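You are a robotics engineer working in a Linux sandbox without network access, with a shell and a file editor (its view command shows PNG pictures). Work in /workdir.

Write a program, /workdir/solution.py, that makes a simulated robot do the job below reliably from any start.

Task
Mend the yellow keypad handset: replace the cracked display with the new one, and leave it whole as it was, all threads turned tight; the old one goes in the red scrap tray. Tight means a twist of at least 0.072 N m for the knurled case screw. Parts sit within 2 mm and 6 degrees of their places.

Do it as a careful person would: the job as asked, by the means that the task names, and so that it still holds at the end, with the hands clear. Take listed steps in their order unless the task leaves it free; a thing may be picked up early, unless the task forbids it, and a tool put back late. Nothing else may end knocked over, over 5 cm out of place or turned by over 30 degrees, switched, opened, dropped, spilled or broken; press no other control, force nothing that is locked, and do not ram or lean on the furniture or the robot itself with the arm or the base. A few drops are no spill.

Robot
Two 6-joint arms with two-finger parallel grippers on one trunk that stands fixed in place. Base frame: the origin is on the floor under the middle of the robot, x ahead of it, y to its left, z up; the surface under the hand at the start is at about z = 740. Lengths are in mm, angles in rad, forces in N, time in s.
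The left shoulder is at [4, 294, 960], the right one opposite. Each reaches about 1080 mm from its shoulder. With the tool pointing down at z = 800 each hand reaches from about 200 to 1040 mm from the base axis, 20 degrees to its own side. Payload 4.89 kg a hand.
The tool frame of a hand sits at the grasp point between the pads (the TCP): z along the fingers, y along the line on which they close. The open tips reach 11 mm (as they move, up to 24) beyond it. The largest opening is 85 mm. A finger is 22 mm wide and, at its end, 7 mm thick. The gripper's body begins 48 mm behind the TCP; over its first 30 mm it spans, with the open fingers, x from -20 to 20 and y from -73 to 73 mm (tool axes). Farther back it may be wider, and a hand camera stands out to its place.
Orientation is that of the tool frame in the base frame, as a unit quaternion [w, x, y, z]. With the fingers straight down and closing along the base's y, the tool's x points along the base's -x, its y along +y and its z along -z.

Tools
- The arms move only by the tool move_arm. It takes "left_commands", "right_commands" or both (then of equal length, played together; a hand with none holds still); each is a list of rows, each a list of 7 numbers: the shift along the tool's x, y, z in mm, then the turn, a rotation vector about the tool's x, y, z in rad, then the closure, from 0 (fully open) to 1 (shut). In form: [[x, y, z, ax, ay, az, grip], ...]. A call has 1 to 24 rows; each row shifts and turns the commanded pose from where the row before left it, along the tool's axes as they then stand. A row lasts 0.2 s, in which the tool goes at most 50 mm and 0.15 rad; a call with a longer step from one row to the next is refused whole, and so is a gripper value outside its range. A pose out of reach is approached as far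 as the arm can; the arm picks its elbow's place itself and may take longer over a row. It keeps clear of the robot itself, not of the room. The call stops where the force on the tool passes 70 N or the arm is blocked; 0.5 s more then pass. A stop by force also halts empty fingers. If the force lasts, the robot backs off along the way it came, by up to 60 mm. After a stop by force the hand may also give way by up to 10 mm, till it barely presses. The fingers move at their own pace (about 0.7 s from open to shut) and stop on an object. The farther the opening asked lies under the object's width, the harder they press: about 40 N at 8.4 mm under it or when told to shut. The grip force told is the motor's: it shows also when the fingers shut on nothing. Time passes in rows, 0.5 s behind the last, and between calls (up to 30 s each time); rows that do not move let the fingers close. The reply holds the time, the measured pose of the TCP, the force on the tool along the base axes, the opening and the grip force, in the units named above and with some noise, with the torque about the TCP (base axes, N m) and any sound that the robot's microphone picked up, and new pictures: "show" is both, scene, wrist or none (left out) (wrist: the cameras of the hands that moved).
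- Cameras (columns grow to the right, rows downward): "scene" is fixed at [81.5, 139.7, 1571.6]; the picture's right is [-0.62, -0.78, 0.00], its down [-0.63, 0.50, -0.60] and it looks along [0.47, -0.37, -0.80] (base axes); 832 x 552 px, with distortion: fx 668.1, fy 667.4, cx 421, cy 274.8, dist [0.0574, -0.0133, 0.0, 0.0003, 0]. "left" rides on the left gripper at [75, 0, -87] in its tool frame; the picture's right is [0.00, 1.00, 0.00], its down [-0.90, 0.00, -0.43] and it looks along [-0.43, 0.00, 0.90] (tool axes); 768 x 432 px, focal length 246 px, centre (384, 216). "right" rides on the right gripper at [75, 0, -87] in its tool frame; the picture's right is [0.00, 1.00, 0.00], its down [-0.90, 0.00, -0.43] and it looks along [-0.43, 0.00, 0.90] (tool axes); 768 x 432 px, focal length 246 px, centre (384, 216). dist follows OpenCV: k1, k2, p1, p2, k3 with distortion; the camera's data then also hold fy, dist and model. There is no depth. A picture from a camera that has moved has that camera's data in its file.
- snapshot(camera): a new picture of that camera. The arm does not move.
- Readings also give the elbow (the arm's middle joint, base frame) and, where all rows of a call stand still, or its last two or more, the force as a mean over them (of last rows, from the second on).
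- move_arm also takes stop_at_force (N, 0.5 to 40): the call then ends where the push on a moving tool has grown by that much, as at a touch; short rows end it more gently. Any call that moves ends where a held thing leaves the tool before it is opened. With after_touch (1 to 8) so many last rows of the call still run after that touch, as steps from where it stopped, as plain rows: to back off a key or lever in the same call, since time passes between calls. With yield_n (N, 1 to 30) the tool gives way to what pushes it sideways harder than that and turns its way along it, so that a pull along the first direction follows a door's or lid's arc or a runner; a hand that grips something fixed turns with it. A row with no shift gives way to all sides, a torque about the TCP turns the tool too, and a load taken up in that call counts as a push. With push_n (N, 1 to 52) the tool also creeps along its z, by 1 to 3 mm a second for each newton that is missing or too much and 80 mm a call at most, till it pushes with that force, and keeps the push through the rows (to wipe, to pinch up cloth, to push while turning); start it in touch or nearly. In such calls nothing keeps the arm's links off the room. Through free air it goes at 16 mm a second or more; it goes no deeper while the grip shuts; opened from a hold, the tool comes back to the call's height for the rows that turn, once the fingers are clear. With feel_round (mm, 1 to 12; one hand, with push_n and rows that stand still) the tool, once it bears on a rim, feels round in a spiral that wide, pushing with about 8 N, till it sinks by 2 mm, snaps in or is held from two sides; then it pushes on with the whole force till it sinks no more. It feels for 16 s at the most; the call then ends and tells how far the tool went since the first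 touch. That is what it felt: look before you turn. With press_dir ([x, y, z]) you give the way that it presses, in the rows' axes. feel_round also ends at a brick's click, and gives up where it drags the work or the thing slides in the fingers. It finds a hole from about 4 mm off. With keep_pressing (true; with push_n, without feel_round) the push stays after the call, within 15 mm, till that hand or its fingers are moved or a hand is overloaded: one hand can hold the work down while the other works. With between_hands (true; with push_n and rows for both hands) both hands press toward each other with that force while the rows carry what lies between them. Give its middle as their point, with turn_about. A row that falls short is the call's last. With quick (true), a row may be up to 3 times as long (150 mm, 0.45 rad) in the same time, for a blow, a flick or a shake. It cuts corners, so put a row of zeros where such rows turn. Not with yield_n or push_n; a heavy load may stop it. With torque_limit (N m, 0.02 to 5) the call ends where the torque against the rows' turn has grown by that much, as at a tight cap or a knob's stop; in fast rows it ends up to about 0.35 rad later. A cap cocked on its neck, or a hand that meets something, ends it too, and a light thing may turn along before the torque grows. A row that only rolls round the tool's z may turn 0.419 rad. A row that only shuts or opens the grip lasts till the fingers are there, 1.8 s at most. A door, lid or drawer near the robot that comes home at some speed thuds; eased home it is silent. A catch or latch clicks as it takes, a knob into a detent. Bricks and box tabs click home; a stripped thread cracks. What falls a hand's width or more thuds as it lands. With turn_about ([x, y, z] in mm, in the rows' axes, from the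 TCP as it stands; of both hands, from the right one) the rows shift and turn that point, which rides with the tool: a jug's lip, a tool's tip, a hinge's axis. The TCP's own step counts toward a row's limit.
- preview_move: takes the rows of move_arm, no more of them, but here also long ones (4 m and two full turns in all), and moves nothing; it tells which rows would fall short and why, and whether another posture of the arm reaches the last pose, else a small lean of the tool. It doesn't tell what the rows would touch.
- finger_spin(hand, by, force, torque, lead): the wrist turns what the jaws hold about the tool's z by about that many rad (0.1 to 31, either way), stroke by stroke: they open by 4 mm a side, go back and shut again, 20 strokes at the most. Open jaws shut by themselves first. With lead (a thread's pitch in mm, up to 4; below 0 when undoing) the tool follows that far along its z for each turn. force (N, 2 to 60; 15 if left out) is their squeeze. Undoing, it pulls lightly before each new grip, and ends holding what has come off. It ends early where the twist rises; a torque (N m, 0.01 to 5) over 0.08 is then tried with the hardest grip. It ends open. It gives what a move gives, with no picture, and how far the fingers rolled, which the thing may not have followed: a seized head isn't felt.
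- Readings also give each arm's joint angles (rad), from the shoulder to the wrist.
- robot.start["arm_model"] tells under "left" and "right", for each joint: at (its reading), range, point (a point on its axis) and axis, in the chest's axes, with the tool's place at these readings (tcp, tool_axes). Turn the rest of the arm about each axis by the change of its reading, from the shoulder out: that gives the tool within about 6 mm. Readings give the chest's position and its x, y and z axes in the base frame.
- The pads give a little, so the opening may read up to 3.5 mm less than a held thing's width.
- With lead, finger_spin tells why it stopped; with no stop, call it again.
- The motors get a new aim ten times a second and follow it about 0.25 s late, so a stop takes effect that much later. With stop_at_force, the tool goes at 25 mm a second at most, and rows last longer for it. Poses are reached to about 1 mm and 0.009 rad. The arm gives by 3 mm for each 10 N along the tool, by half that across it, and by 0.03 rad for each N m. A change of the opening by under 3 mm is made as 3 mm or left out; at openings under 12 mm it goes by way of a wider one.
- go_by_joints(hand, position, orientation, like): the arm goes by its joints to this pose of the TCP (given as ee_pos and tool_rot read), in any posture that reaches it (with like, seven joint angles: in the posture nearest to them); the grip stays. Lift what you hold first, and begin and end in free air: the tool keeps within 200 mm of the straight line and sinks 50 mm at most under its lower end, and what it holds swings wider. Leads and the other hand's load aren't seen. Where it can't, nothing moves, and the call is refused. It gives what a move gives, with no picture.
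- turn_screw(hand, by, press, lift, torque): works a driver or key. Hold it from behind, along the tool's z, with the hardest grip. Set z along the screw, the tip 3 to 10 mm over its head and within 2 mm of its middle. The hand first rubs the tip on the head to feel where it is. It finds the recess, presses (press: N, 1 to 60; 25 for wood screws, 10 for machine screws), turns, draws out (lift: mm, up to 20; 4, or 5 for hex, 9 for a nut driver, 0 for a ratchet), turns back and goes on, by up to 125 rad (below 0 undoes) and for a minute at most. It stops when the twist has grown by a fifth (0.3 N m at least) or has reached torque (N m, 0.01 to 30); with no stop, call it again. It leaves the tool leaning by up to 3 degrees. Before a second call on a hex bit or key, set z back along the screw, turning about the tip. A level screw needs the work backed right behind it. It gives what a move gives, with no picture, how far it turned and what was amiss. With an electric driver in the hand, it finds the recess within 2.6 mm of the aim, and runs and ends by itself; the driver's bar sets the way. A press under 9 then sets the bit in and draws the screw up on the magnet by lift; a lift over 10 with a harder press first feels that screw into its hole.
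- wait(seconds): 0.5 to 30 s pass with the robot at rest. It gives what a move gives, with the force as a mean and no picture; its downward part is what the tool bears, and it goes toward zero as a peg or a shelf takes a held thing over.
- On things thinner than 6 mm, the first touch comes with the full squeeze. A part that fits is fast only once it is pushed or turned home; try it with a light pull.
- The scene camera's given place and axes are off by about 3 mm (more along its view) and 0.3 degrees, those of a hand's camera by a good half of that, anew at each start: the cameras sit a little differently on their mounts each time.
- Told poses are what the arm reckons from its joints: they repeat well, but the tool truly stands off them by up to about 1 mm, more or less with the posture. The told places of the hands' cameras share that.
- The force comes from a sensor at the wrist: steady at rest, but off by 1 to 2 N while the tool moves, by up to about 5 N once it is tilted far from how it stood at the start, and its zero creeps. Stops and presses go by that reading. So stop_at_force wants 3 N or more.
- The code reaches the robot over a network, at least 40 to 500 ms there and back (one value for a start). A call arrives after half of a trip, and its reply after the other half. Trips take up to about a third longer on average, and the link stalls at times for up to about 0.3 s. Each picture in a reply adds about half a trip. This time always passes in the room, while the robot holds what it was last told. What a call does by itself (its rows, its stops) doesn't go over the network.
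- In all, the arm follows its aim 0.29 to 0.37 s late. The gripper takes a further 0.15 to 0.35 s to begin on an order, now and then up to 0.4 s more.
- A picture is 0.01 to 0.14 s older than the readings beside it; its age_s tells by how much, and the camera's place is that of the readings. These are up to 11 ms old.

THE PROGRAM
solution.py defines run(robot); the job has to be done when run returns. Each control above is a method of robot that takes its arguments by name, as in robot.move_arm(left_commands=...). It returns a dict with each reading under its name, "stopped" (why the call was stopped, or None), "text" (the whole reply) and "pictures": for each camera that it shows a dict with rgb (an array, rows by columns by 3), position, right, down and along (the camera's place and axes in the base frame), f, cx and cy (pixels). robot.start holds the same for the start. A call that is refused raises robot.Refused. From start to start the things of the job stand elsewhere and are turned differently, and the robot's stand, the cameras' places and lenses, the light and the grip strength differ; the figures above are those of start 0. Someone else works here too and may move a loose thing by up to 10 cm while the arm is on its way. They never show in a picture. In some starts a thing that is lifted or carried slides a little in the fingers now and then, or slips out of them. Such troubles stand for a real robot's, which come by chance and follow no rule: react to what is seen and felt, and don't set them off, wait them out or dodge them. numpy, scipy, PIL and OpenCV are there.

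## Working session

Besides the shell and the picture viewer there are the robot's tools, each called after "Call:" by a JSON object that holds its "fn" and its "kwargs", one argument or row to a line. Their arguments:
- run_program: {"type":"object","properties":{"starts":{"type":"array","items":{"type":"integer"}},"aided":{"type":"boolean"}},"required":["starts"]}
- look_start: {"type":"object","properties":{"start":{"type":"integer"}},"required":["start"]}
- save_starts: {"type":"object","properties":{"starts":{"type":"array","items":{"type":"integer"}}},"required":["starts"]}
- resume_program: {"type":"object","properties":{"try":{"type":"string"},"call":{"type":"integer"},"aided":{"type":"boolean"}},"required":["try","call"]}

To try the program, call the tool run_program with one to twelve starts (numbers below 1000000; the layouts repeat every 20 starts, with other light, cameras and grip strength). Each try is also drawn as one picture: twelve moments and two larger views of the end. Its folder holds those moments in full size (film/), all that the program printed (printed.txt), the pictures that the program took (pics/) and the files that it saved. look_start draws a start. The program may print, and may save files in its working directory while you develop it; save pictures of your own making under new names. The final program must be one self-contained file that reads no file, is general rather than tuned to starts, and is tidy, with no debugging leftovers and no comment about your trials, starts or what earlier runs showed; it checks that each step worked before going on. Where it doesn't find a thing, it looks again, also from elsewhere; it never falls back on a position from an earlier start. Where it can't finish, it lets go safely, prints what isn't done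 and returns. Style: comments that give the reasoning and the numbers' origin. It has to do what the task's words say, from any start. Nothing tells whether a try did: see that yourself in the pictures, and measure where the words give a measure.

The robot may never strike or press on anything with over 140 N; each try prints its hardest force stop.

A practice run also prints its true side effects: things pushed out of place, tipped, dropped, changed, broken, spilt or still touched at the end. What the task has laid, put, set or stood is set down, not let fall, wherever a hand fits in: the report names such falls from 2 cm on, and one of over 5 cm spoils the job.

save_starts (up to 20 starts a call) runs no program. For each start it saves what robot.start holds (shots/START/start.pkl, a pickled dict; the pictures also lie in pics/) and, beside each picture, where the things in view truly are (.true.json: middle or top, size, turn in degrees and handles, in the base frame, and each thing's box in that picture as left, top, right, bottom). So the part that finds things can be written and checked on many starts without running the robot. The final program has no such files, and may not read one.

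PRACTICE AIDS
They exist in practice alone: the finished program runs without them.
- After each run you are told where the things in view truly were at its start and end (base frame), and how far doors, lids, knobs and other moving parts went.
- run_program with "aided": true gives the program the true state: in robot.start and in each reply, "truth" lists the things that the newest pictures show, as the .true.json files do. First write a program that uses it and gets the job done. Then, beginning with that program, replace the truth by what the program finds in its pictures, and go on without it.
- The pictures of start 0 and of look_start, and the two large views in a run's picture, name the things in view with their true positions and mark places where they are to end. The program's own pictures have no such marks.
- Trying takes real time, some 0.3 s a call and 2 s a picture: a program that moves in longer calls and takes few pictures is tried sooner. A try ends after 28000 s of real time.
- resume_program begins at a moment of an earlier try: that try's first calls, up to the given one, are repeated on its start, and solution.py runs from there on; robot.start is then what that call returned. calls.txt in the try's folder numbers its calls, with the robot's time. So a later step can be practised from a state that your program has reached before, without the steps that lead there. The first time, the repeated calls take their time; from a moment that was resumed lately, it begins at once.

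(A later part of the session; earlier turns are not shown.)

```bash
cd /workdir && cp solution.py cand_074.py && rm -rf src_bak_074 && cp -r src src_bak_074 && sed -n 1,420p solution.py
```

```text
"""Replaces the cracked display of the yellow keypad handset, with the right hand and its camera.

The two knurled screws are turned out by the fingers and stood in the screw block. Cover and retainer
(on which keypad and earpiece ride) go onto their stands on the spares board, and the cracked display
into the scrap tray. Then the new display, the retainer, the cover and the screws go in.

Things are found by fitting models of their edges to the pictures, and are measured again from close by
before and after each move. A part that slips out of the fingers is searched for and picked up again.
Lengths are in mm, angles in rad and forces in N.
"""
import copy

import cv2
import numpy as np
from scipy.spatial.transform import Rotation


# --------------------------------------------------------------------------- poses

def pose(xyz=(0, 0, 0), turn=(0, 0, 0)):
    """4 x 4 pose from a place and a rotation vector."""
    T = np.eye(4)
    T[:3, :3] = Rotation.from_rotvec(turn).as_matrix()
    T[:3, 3] = xyz
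    return T


def flat(x, y, z, yaw=0.0):
    return pose((x, y, z), (0, 0, yaw))


def pitched(angle):
    return pose(turn=(0, angle, 0))


def inv(T):
    return np.linalg.inv(T)


def apply(T, points):
    return np.asarray(points, float) @ T[:3, :3].T + T[:3, 3]


def twist(T):
    """Shift and rotation vector of a pose, as six numbers."""
    return np.r_[T[:3, 3], Rotation.from_matrix(T[:3, :3]).as_rotvec()]


def yaw_of(T):
    return float(np.arctan2(T[1, 0], T[0, 0]))


def tilt_of(T):
    return float(np.arccos(np.clip(T[2, 2], -1, 1)))


def levelled(T):
    return flat(*T[:3, 3], yaw_of(T))


def raised(T, dz):
    return pose((0, 0, dz)) @ T


def at_height(T, z):
    return raised(T, z - T[2, 3])


def apart(A, B):
    """The distance between two poses, seen from above."""
    return float(np.linalg.norm(A[:2, 3] - B[:2, 3]))


def wrap(angle):
    return (angle + np.pi) % (2 * np.pi) - np.pi


def finger_reach(opening):
    """How far the fingertips stand beyond the TCP: they ride on links 57 mm long."""
    return np.sqrt(57.15 ** 2 - (opening / 2 - 4.9) ** 2) - 32.8


# --------------------------------------------------------------------------- edge models

# Colour differences (weights of R, G, B) that rise across an edge from outside to inside.
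LIGHT = np.array([1, 1, 1]) / 3
YELLOW = np.array([0.5, 0.5, -1])
GREEN = np.array([-1.0, 1, 0])
RED = np.array([1, -0.5, -0.5])
ORANGE = np.array([1.0, 0, -1])
PALE = np.array([1.0, 0, 0])  # white on the blue cradle
WHITE = np.array([0, 0, 1.0]) # white on the beige bench
ANY = np.zeros(3)             # for outlines whose background varies: any change of colour counts


def outline(centre, size, colour, radius=0.0, wall=0.0, hole=False, spacing=2.0):
    """Edge samples round a level, rounded rectangle (a circle where the radius is half the size).

    A row holds the point, the outward normal in the plane, the colour weights and the height of the
    side wall below the point. Where that wall faces the camera, its foot is the edge that shows.
    """
    a, b = size[0] / 2 - radius, size[1] / 2 - radius
    samples = []
    for k, (far, half) in enumerate(((a, b), (b, a), (a, b), (b, a))):
        out = np.array([np.cos(k * np.pi / 2), np.sin(k * np.pi / 2)])
        along = np.array([-out[1], out[0]])
        usable = half - (0 if radius else min(1.0, half / 2))   # blur rounds sharp corners off
        count = int(np.ceil(2 * usable / spacing))
        for s in (np.arange(count) + 0.5) / max(count, 1) * 2 - 1:
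            samples.append(((far + radius) * out + s * usable * along, out))
        count = int(np.ceil(radius * np.pi / 2 / spacing))
        for t in (np.arange(count) + 0.5) / max(count, 1) * np.pi / 2:
            normal = np.cos(t) * out + np.sin(t) * along
            samples.append((far * out + half * along + radius * normal, normal))
    sign = -1 if hole else 1
    return np.array([[centre[0] + p[0], centre[1] + p[1], centre[2], *(sign * n), *colour, wall]
                     for p, n in samples])


def disc(centre, diameter, colour, wall=0.0, hole=False, spacing=1.5):
    return outline(centre, (diameter, diameter), colour, diameter / 2, wall, hole, spacing)


def shifted(edges, xyz):
    edges = edges.copy()
    edges[:, :3] += xyz
    return edges


def edge_points(edges, T, eye):
    """The samples as seen from the eye: points in the part's frame, and normals in the base frame."""
    points = edges[:, :3].copy()
    normals = np.c_[edges[:, 3:5], np.zeros(len(edges))] @ T[:3, :3].T
    facing = np.sum((eye - apply(T, points)) * normals, 1) > 0
    points[facing, 2] -= edges[facing, 8]
    return points, normals


# --------------------------------------------------------------------------- pictures

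GAMMA = 2.0

# How far a pose may be off its guess (mm along x, y, z and rad about them).
LEVEL = (2, 2, 0.15, 0.001, 0.001, 0.03)
SEATED = (1, 1, 1, 0.015, 0.015, 0.015)
LOOSE = (3, 3, 6, 0.08, 0.08, 0.05)
LEANING = (5, 5, 8, 0.2, 0.2, 0.1)
IN_PADS = (2, 0.7, 0.8, 0.004, 0.02, 0.008)
UPRIGHT = (2, 1, 0.01, 0.001, 0.001, 0.001)


class View:
    """A picture of the hand camera, with the camera's pose and the part of it that the gripper hides."""

    def __init__(self, picture, tool, opening, mount=None):
        # The told places of camera and tool err differently. Things are wanted where the tool finds
        # them, so the camera's place is reckoned from the TCP: the mount leads from there to the lens.
        axes = np.column_stack([picture[k] for k in ('right', 'down', 'along')])
        self.anchor = pose(tool[:3, 3], Rotation.from_matrix(axes).as_rotvec())
        self.mount = pose(apply(inv(self.anchor), picture['position'])) if mount is None else mount
        self.camera = self.anchor @ self.mount
        self.tool = tool
        self.focal = np.array([picture['f'], picture.get('fy', picture['f'])])
        self.centre = np.array([picture['cx'], picture['cy']]) - 0.5
        rgb = picture['rgb'].astype(np.float32)
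        self.free = self._free_of_gripper(rgb.shape[:2], opening)
        # Contrast thresholds are given for a picture whose bright quarter begins at 1.
        rgb /= max(np.percentile(rgb[self.free > 0].mean(1), 75), 1.0)
        self.rgb = cv2.GaussianBlur(rgb, (0, 0), 0.6)
        # The lens blurs light, not pixel values: in those, bright things look bigger than they are.
        self.light = cv2.GaussianBlur(rgb ** GAMMA, (0, 0), 0.6)

    def project(self, points, camera=None):
        local = apply(inv(self.camera if camera is None else camera), points)
        return self.centre + self.focal * local[..., :2] / np.maximum(local[..., 2:], 1.0)

    def sample(self, image, pixels):
        pixels = pixels.astype(np.float32)
        return cv2.remap(image, pixels[..., 0], pixels[..., 1], cv2.INTER_LINEAR, borderValue=0)

    def _free_of_gripper(self, shape, opening):
        free = np.full(shape, 1, np.uint8)
        tip, inner = finger_reach(opening), opening / 2
        for side in (-1, 1):
            pad = [(x, y, z) for x in (-11, 11) for y in (inner, inner + 7.5) for z in (tip, tip - 38)]
            links = [(x, y, z) for x in (-14, 14) for y, z in
                     ((inner + 5, tip - 45), (inner + 26, tip - 43))]
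            links += [(x, y, -62) for x in (-20, 20) for y in (16, 66)]
            for box in (pad, links):
                pixels = self.project(apply(self.tool, np.array(box) * (1, side, 1)))
                cv2.fillConvexPoly(free, cv2.convexHull(np.round(pixels).astype(np.int32)), 0)
        palm = [(x, y, z) for x in (-20, 20) for y in (-30, 30) for z in (-57, -70)]
        pixels = self.project(apply(self.tool, palm))
        cv2.fillConvexPoly(free, cv2.convexHull(np.round(pixels).astype(np.int32)), 0)
        # The margin covers the error of the camera's told mount.
        return cv2.erode(free, np.ones((9, 9), np.uint8), borderValue=0).astype(np.float32)

    def hide(self, edges, T):
        """Leaves out of account what a thing covers, so that its edges aren't taken for another's."""
        feet = edges[:, :3] * (1, 1, 0)
        pixels = self.project(apply(T, np.vstack([edges[:, :3], feet])))
        hull = cv2.convexHull(np.round(pixels).astype(np.int32))
        cv2.fillConvexPoly(self.free, hull, 0)
        cv2.polylines(self.free, [hull], True, 0, 5)

    def in_sight(self, edges, T):
        """The share of the samples that the picture would show."""
        return self.sample(self.free, self.project(apply(T, edges[:, :3]))[None]).mean()

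    def find_edges(self, edges, T, reach):
        """Looks across each sample for its edge, up to reach pixels either way.

        Returns the samples in sight: their points, the edge's normal and place in the picture, and
        whether one was found.
        """
        points, normals = edge_points(edges, T, self.camera[:3, 3])
        world = apply(T, points)
        at = self.project(world)
        tangent = self.project(world + 0.1 * np.cross(T[:3, 2], normals)) - at
        tangent /= np.linalg.norm(tangent, axis=1, keepdims=True) + 1e-9
        across = np.c_[tangent[:, 1], -tangent[:, 0]]
        across *= np.sign(np.sum(across * (self.project(world + 0.1 * normals) - at), 1))[:, None]
        seen = self.sample(self.free, at[None])[0] > 0.99
        offsets = np.arange(-reach - 1.5, reach + 1.51, 0.5)
        line = at[:, None] + offsets[None, :, None] * across[:, None]

        def steps(image):
            profile = sum(self.sample(image, line + s * tangent[:, None]) for s in (-1, 0, 1)) / 3
            change, colours = profile[:, :-4] - profile[:, 4:], edges[:, 5:8]
            return np.where(colours.any(1)[:, None], np.einsum('nkc,nc->nk', change, colours),
                            np.sqrt(np.mean(change ** 2, 2)))

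        step, contrast = steps(self.light), steps(self.rgb)[:, 1:-1]
        left, mid, right = step[:, :-2], step[:, 1:-1], step[:, 2:]
        offsets = offsets[3:-3]
        # Of the peaks, a near one is preferred unless a far one is much stronger.
        worth = np.where((mid >= left) & (mid > right) & (contrast > 0.03),
                         np.sqrt(np.abs(contrast)) / (1 + (offsets / reach) ** 2), 0)
        rows, best = np.arange(len(at)), worth.argmax(1)
        left, mid, right = left[rows, best], mid[rows, best], right[rows, best]
        found = worth[rows, best] > 0
        fine = np.where(found, 0.25 * (right - left) / np.maximum(2 * mid - left - right, 1e-6), 0)
        place = at + (offsets[best] + fine)[:, None] * across
        return points[seen], across[seen], place[seen], found[seen]

    def fit(self, edges, T, spread):
        return fit([self], edges, T, spread)

    def search(self, edges, poses, reach, cell):
        """Slides each of the poses, which share one place, to where it suits the edges best. The best come first."""
        centre = poses[0][:3, 3]
        cells = int(np.ceil(reach / cell))
        margin = int(np.ceil(np.linalg.norm(edges[:, :3], axis=1).max() / cell)) + 1
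        axis = np.arange(-cells - margin, cells + margin + 1) * cell
        grid = np.stack([*np.meshgrid(axis, axis, indexing='ij'), np.zeros((len(axis),) * 2)], -1) + centre
        blur = max(0.5, 0.5 * cell * self.focal[0] / np.linalg.norm(self.camera[:3, 3] - centre))
        smooth = cv2.GaussianBlur(self.rgb, (0, 0), blur)
        maps = {}

        def slopes(level, colour):
            """Unit gradients of a top view at that level, as complex numbers; faint ones count for less."""
            if (level, colour) not in maps:
                pixels = self.project(grid + (0, 0, level * cell))
                gx, gy = np.gradient(cv2.GaussianBlur(self.sample(smooth, pixels), (0, 0), 0.8), axis=(0, 1))
                slope = gx + 1j * gy
                # Squaring doubles the angle, which drops an edge's sign.
                slope = slope @ np.float32(colour) if any(colour) else np.mean(slope ** 2, 2)
                faint = 0.02 if any(colour) else 0.02 ** 2
                maps[level, colour] = slope * (self.sample(self.free, pixels) > 0.99) / (np.abs(slope) + faint)
            return maps[level, colour]

        ranking, size = [], 2 * cells + 1
        colours = [tuple(colour) for colour in edges[:, 5:8]]
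        for T in poses:
            points, normals = edge_points(edges, T, self.camera[:3, 3])
            places = np.round((apply(T, points) - centre) / cell).astype(int) + (margin, margin, 0)
            score = np.zeros((size, size), np.float32)
            for (i, j, level), normal, colour in zip(places, normals, colours):
                inward = complex(-normal[0], normal[1]) ** (1 if any(colour) else 2)
                score += (inward * slopes(level, colour)[i:i + size, j:j + size]).real
            i, j = np.unravel_index(score.argmax(), score.shape)
            ranking.append((score[i, j], flat((i - cells) * cell, (j - cells) * cell, 0) @ T))
        return [T for _, T in sorted(ranking, key=lambda entry: -entry[0])]

    def find(self, edges, near, reach, period):
        """A level thing's pose: searches coarsely through all turns that look different, then finely."""
        size = np.hypot(edges[:, 0], edges[:, 1]).max()
        cell = np.clip(min(reach / 30, size / 8), 1, 3)
        # One step of the turn moves the farthest edge by two cells.
        step = 2 * cell / size
        turns = np.arange(-period / 2, period / 2, step) if period else np.zeros(1)
        T = self.search(edges, [levelled(near) @ flat(0, 0, 0, turn) for turn in turns], reach, cell)[0]
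        turns = step * np.linspace(-0.75, 0.75, 7) if period else turns
        return self.search(edges, [T @ flat(0, 0, 0, turn) for turn in turns], 2 * cell, max(cell / 3, 0.7))[0]

    def find_leaning(self, edges, near, reach):
        """The likeliest poses of a flat part that has fallen onto the bench at near, or onto what stands there.

        A fall from the hand's height turns a part by less than 0.6 rad, and leaves no edge more
        than 36 mm above the opposite one.
        """
        half, cell = np.abs(edges[:, :2]).max(0), 2.5
        step = 2 * cell / np.hypot(*half)
        rises = [[rise for rise in range(-18, 19, 6) if abs(rise) < 0.7 * h] for h in half]
        poses = [raised(near, floor + abs(dx) + abs(dy)) @ flat(0, 0, 0, turn)
                 @ pose(turn=(np.arcsin(dy / half[1]), np.arcsin(dx / half[0]), 0))
                 for floor in (1, 11, 21) for dx in rises[0] for dy in rises[1] if floor + abs(dx) + abs(dy) < 28
                 for turn in step * np.arange(-(0.6 // step), 0.6 // step + 1)]
        return self.search(edges[::len(edges) // 70 + 1], poses, reach, cell)[:12]


def robust_solve(misses, start, spread, reach):
    """Least squares on misses in pixels, with outliers faded out and each unknown held near zero."""
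    x, spread = np.array(start, float), np.array(spread, float)
    for scale in np.geomspace(max(reach, 0.5), max(reach / 4, 0.4), 4):
        now = misses(x)
        slope = np.column_stack([(misses(x + 1e-3 * d) - now) / 1e-3 for d in np.diag(spread)])
        # Neighbouring samples err alike, so each counts as good to a pixel only.
        weight = 1 / (1 + (now / scale) ** 2) ** 2
        normal = slope.T @ (weight[:, None] * slope) + np.eye(len(x))
        x -= spread * np.linalg.solve(normal, slope.T @ (weight * now) + x / spread)
    return x


def edge_misses(view, sighting, T, camera=None):
    """By how many pixels the samples of a thing at T miss the edges that were found for them."""
    points, across, place, found = sighting
    return np.sum((view.project(apply(T, points), camera) - place) * across, 1)[found]


def fit(views, edges, T, spread, reaches=(4, 2.5, 1.5, 1.5)):
    """Refines a thing's pose by its edges. Spread: how far each of the six numbers may be off.

    Returns the pose and the share of the samples in sight that lie on an edge.
    """
    start, change = T, np.zeros(6)

    def misses(c):
        return np.concatenate([edge_misses(*pair, start @ pose(c[:3], c[3:])) for pair in zip(views, sightings)])

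    for reach in reaches:
        sightings = [view.find_edges(edges, T, reach) for view in views]
        if len(misses(change)) < 6:
            return T, 0.0
        change = robust_solve(misses, change, spread, reach)
        T = start @ pose(change[:3], change[3:])
    in_sight = sum(len(found) for *_, found in sightings)
    return T, np.sum(np.abs(misses(change)) < 0.7) / max(in_sight, 0.3 * len(edges) * len(views))


def calibrate(views, edges, T, height_spread):
    """The camera's true mount and the pose of a level thing, from views of it from all round.

    The thing stays put while the camera's error turns with the hand, which tells the two apart.
    """
    sightings = [view.find_edges(edges, view.fit(edges, view.find(edges, T, 15, 0), LOOSE)[0], 1.5)
                 for view in views]

    def misses(c):
        thing, mount = T @ pose(c[6:9], c[9:]), views[0].mount @ pose(c[:3], c[3:6])
        return np.concatenate([edge_misses(view, sighting, thing, view.anchor @ mount)
                               for view, sighting in zip(views, sightings)])

    x, spread = np.zeros(12), [1.5, 1.5, 2.5, 0.004, 0.004, 0.004, 3, 3, height_spread, 0.002, 0.002, 0.03]
    for reach in (30, 7, 1.5, 1.5):
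        x = robust_solve(misses, x, spread, reach)
    share = np.sum(np.abs(misses(x)) < 0.7) / sum(len(found) for *_, found in sightings)
    return views[0].mount @ pose(x[:3], x[3:6]), T @ pose(x[6:9], x[9:]), share


# --------------------------------------------------------------------------- the things of the job
# Sizes are in mm, measured in close-up pictures. A part's frame has its origin in the middle of its
# underside, and x runs from the keypad's end of the handset to the earpiece's end. The handset's own
# frame lies in the top face of its black body, where display, retainer and cover all rest.

BENCH = 740.0                 # from the robot's description; a touch on the handset refines it
BODY_TOP = 22.0               # above the bench
COVER_TOP = 11.5
SCREW_X = (-61.0, 61.0)
SCREW_HEAD = 7.1              # height of the knurled head; a screw's origin lies under it
SCREW_SHANK = 6.0
SCREW_WIDTH = 13.6
SCREW_BEVEL = 0.8
SCREW_LEAN = 0.84             # the tilt of a screw that rests on its tip and its head's rim
HEAD_MIDDLE = flat(0, 0, SCREW_HEAD / 2)

CRADLE_EDGES = np.vstack([outline((0, 0, -13.9), (171.9, 93.9), -ORANGE, 6.3, spacing=4)]
                         + [disc((x, y, -12.9), 6, PALE, spacing=2) for x in (-79, 79) for y in (-40, 40)])
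COVER_EDGES = np.vstack([outline((0, 0, COVER_TOP), (136.1, 58.1), YELLOW, 7.4, wall=COVER_TOP, spacing=3),
                         outline((21, 0, COVER_TOP), (39.7, 37.7), YELLOW, hole=True, spacing=3),
                         outline((-28, 0, COVER_TOP), (40.4, 39.2), YELLOW, hole=True, spacing=3)])
BOSS_EDGES = np.vstack([disc((x, 0, 10), size, colour, hole=hole, spacing=1.2) for x in SCREW_X
                        for size, colour, hole in ((10.2, YELLOW, False), (3.9, LIGHT, True))])
SHELL_EDGES = np.vstack([outline((0, 0, 0), (136, 58.1), ORANGE, 7.4, wall=10, spacing=4), BOSS_EDGES])
BODY_EDGES = np.vstack([SHELL_EDGES, outline((0, 0, 0.2), (102, 46.1), GREEN, 2, spacing=3)])
RETAINER_EDGES = np.vstack([outline((0, 0, 5.2), (106.5, 50.2), ANY, 2, spacing=3),
                            outline((21, 0, 5.2), (39.8, 37.7), ANY, hole=True, spacing=3)])
KEYPAD_EDGES = np.vstack([outline((x, y, 7.2), (6.2, 10.9), LIGHT, spacing=4)
                          for x in (-16, -8, 0, 8) for y in (-13, 0, 13)]
                         + [outline((16, y, 7.2), (6.2, 10.9), colour, spacing=2)
                            for y, colour in ((-13, RED), (13, GREEN))])
EARPIECE_EDGES = np.vstack([outline((0, 0, 4), (8.6, 22.1), RED, 1, wall=4, spacing=1.5),
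                            outline((0, 0, 4), (3, 15.2), RED, hole=True, spacing=1.5)])
TAB_EDGES = outline((-21.6, 0, 4), (2.7, 18.1), ORANGE, spacing=0.8)
DISPLAY_EDGES = np.vstack([outline((0, 0, 4), (45.8, 43.8), ANY, spacing=3), TAB_EDGES])
SCREW_EDGES = disc((0, 0, SCREW_HEAD), 13.5, ANY, wall=SCREW_HEAD, spacing=0.7)
# On the cover the head's side mirrors the yellow, so that its top shows better than its outline.
HEAD_EDGES = np.vstack([SCREW_EDGES, disc((0, 0, SCREW_HEAD), 13.5, -YELLOW, spacing=0.7)])
# The foot of a held head mirrors the cover and is faint there, but its face stands out all round.
FACE_EDGES = disc((0, 0, SCREW_HEAD), 13.5, ANY, spacing=0.7)
BLOCK_EDGES = outline((0, 0, 12), (34.2, 76.2), WHITE, 3.5, spacing=3)
TRAY_EDGES = outline((0, 0, 22), (109.5, 129.7), RED, 10, wall=12, spacing=5)   # its wall tapers, so less of it shows
BOARD_EDGES = np.vstack([outline((0, 0, 5), (290, 200), GREEN, 9, spacing=8),
                         outline((55, 50, 19), (112, 30), LIGHT, spacing=5),
                         outline((73, -50, 16), (94, 32), LIGHT, spacing=5),
                         outline((-100, 50, 12), (28, 28), LIGHT, spacing=5),
                         outline((-30, -50, 12), (8, 18), LIGHT, spacing=5)])

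# What stands in the fingers' way, as boxes: x and y of the middle, height of the top, length, width.
HANDSET_BOXES = [(0, 0, 0, 136, 58), (0, 0, -13.9, 172, 94), *[(x, 0, 10, 10, 10) for x in SCREW_X],
```

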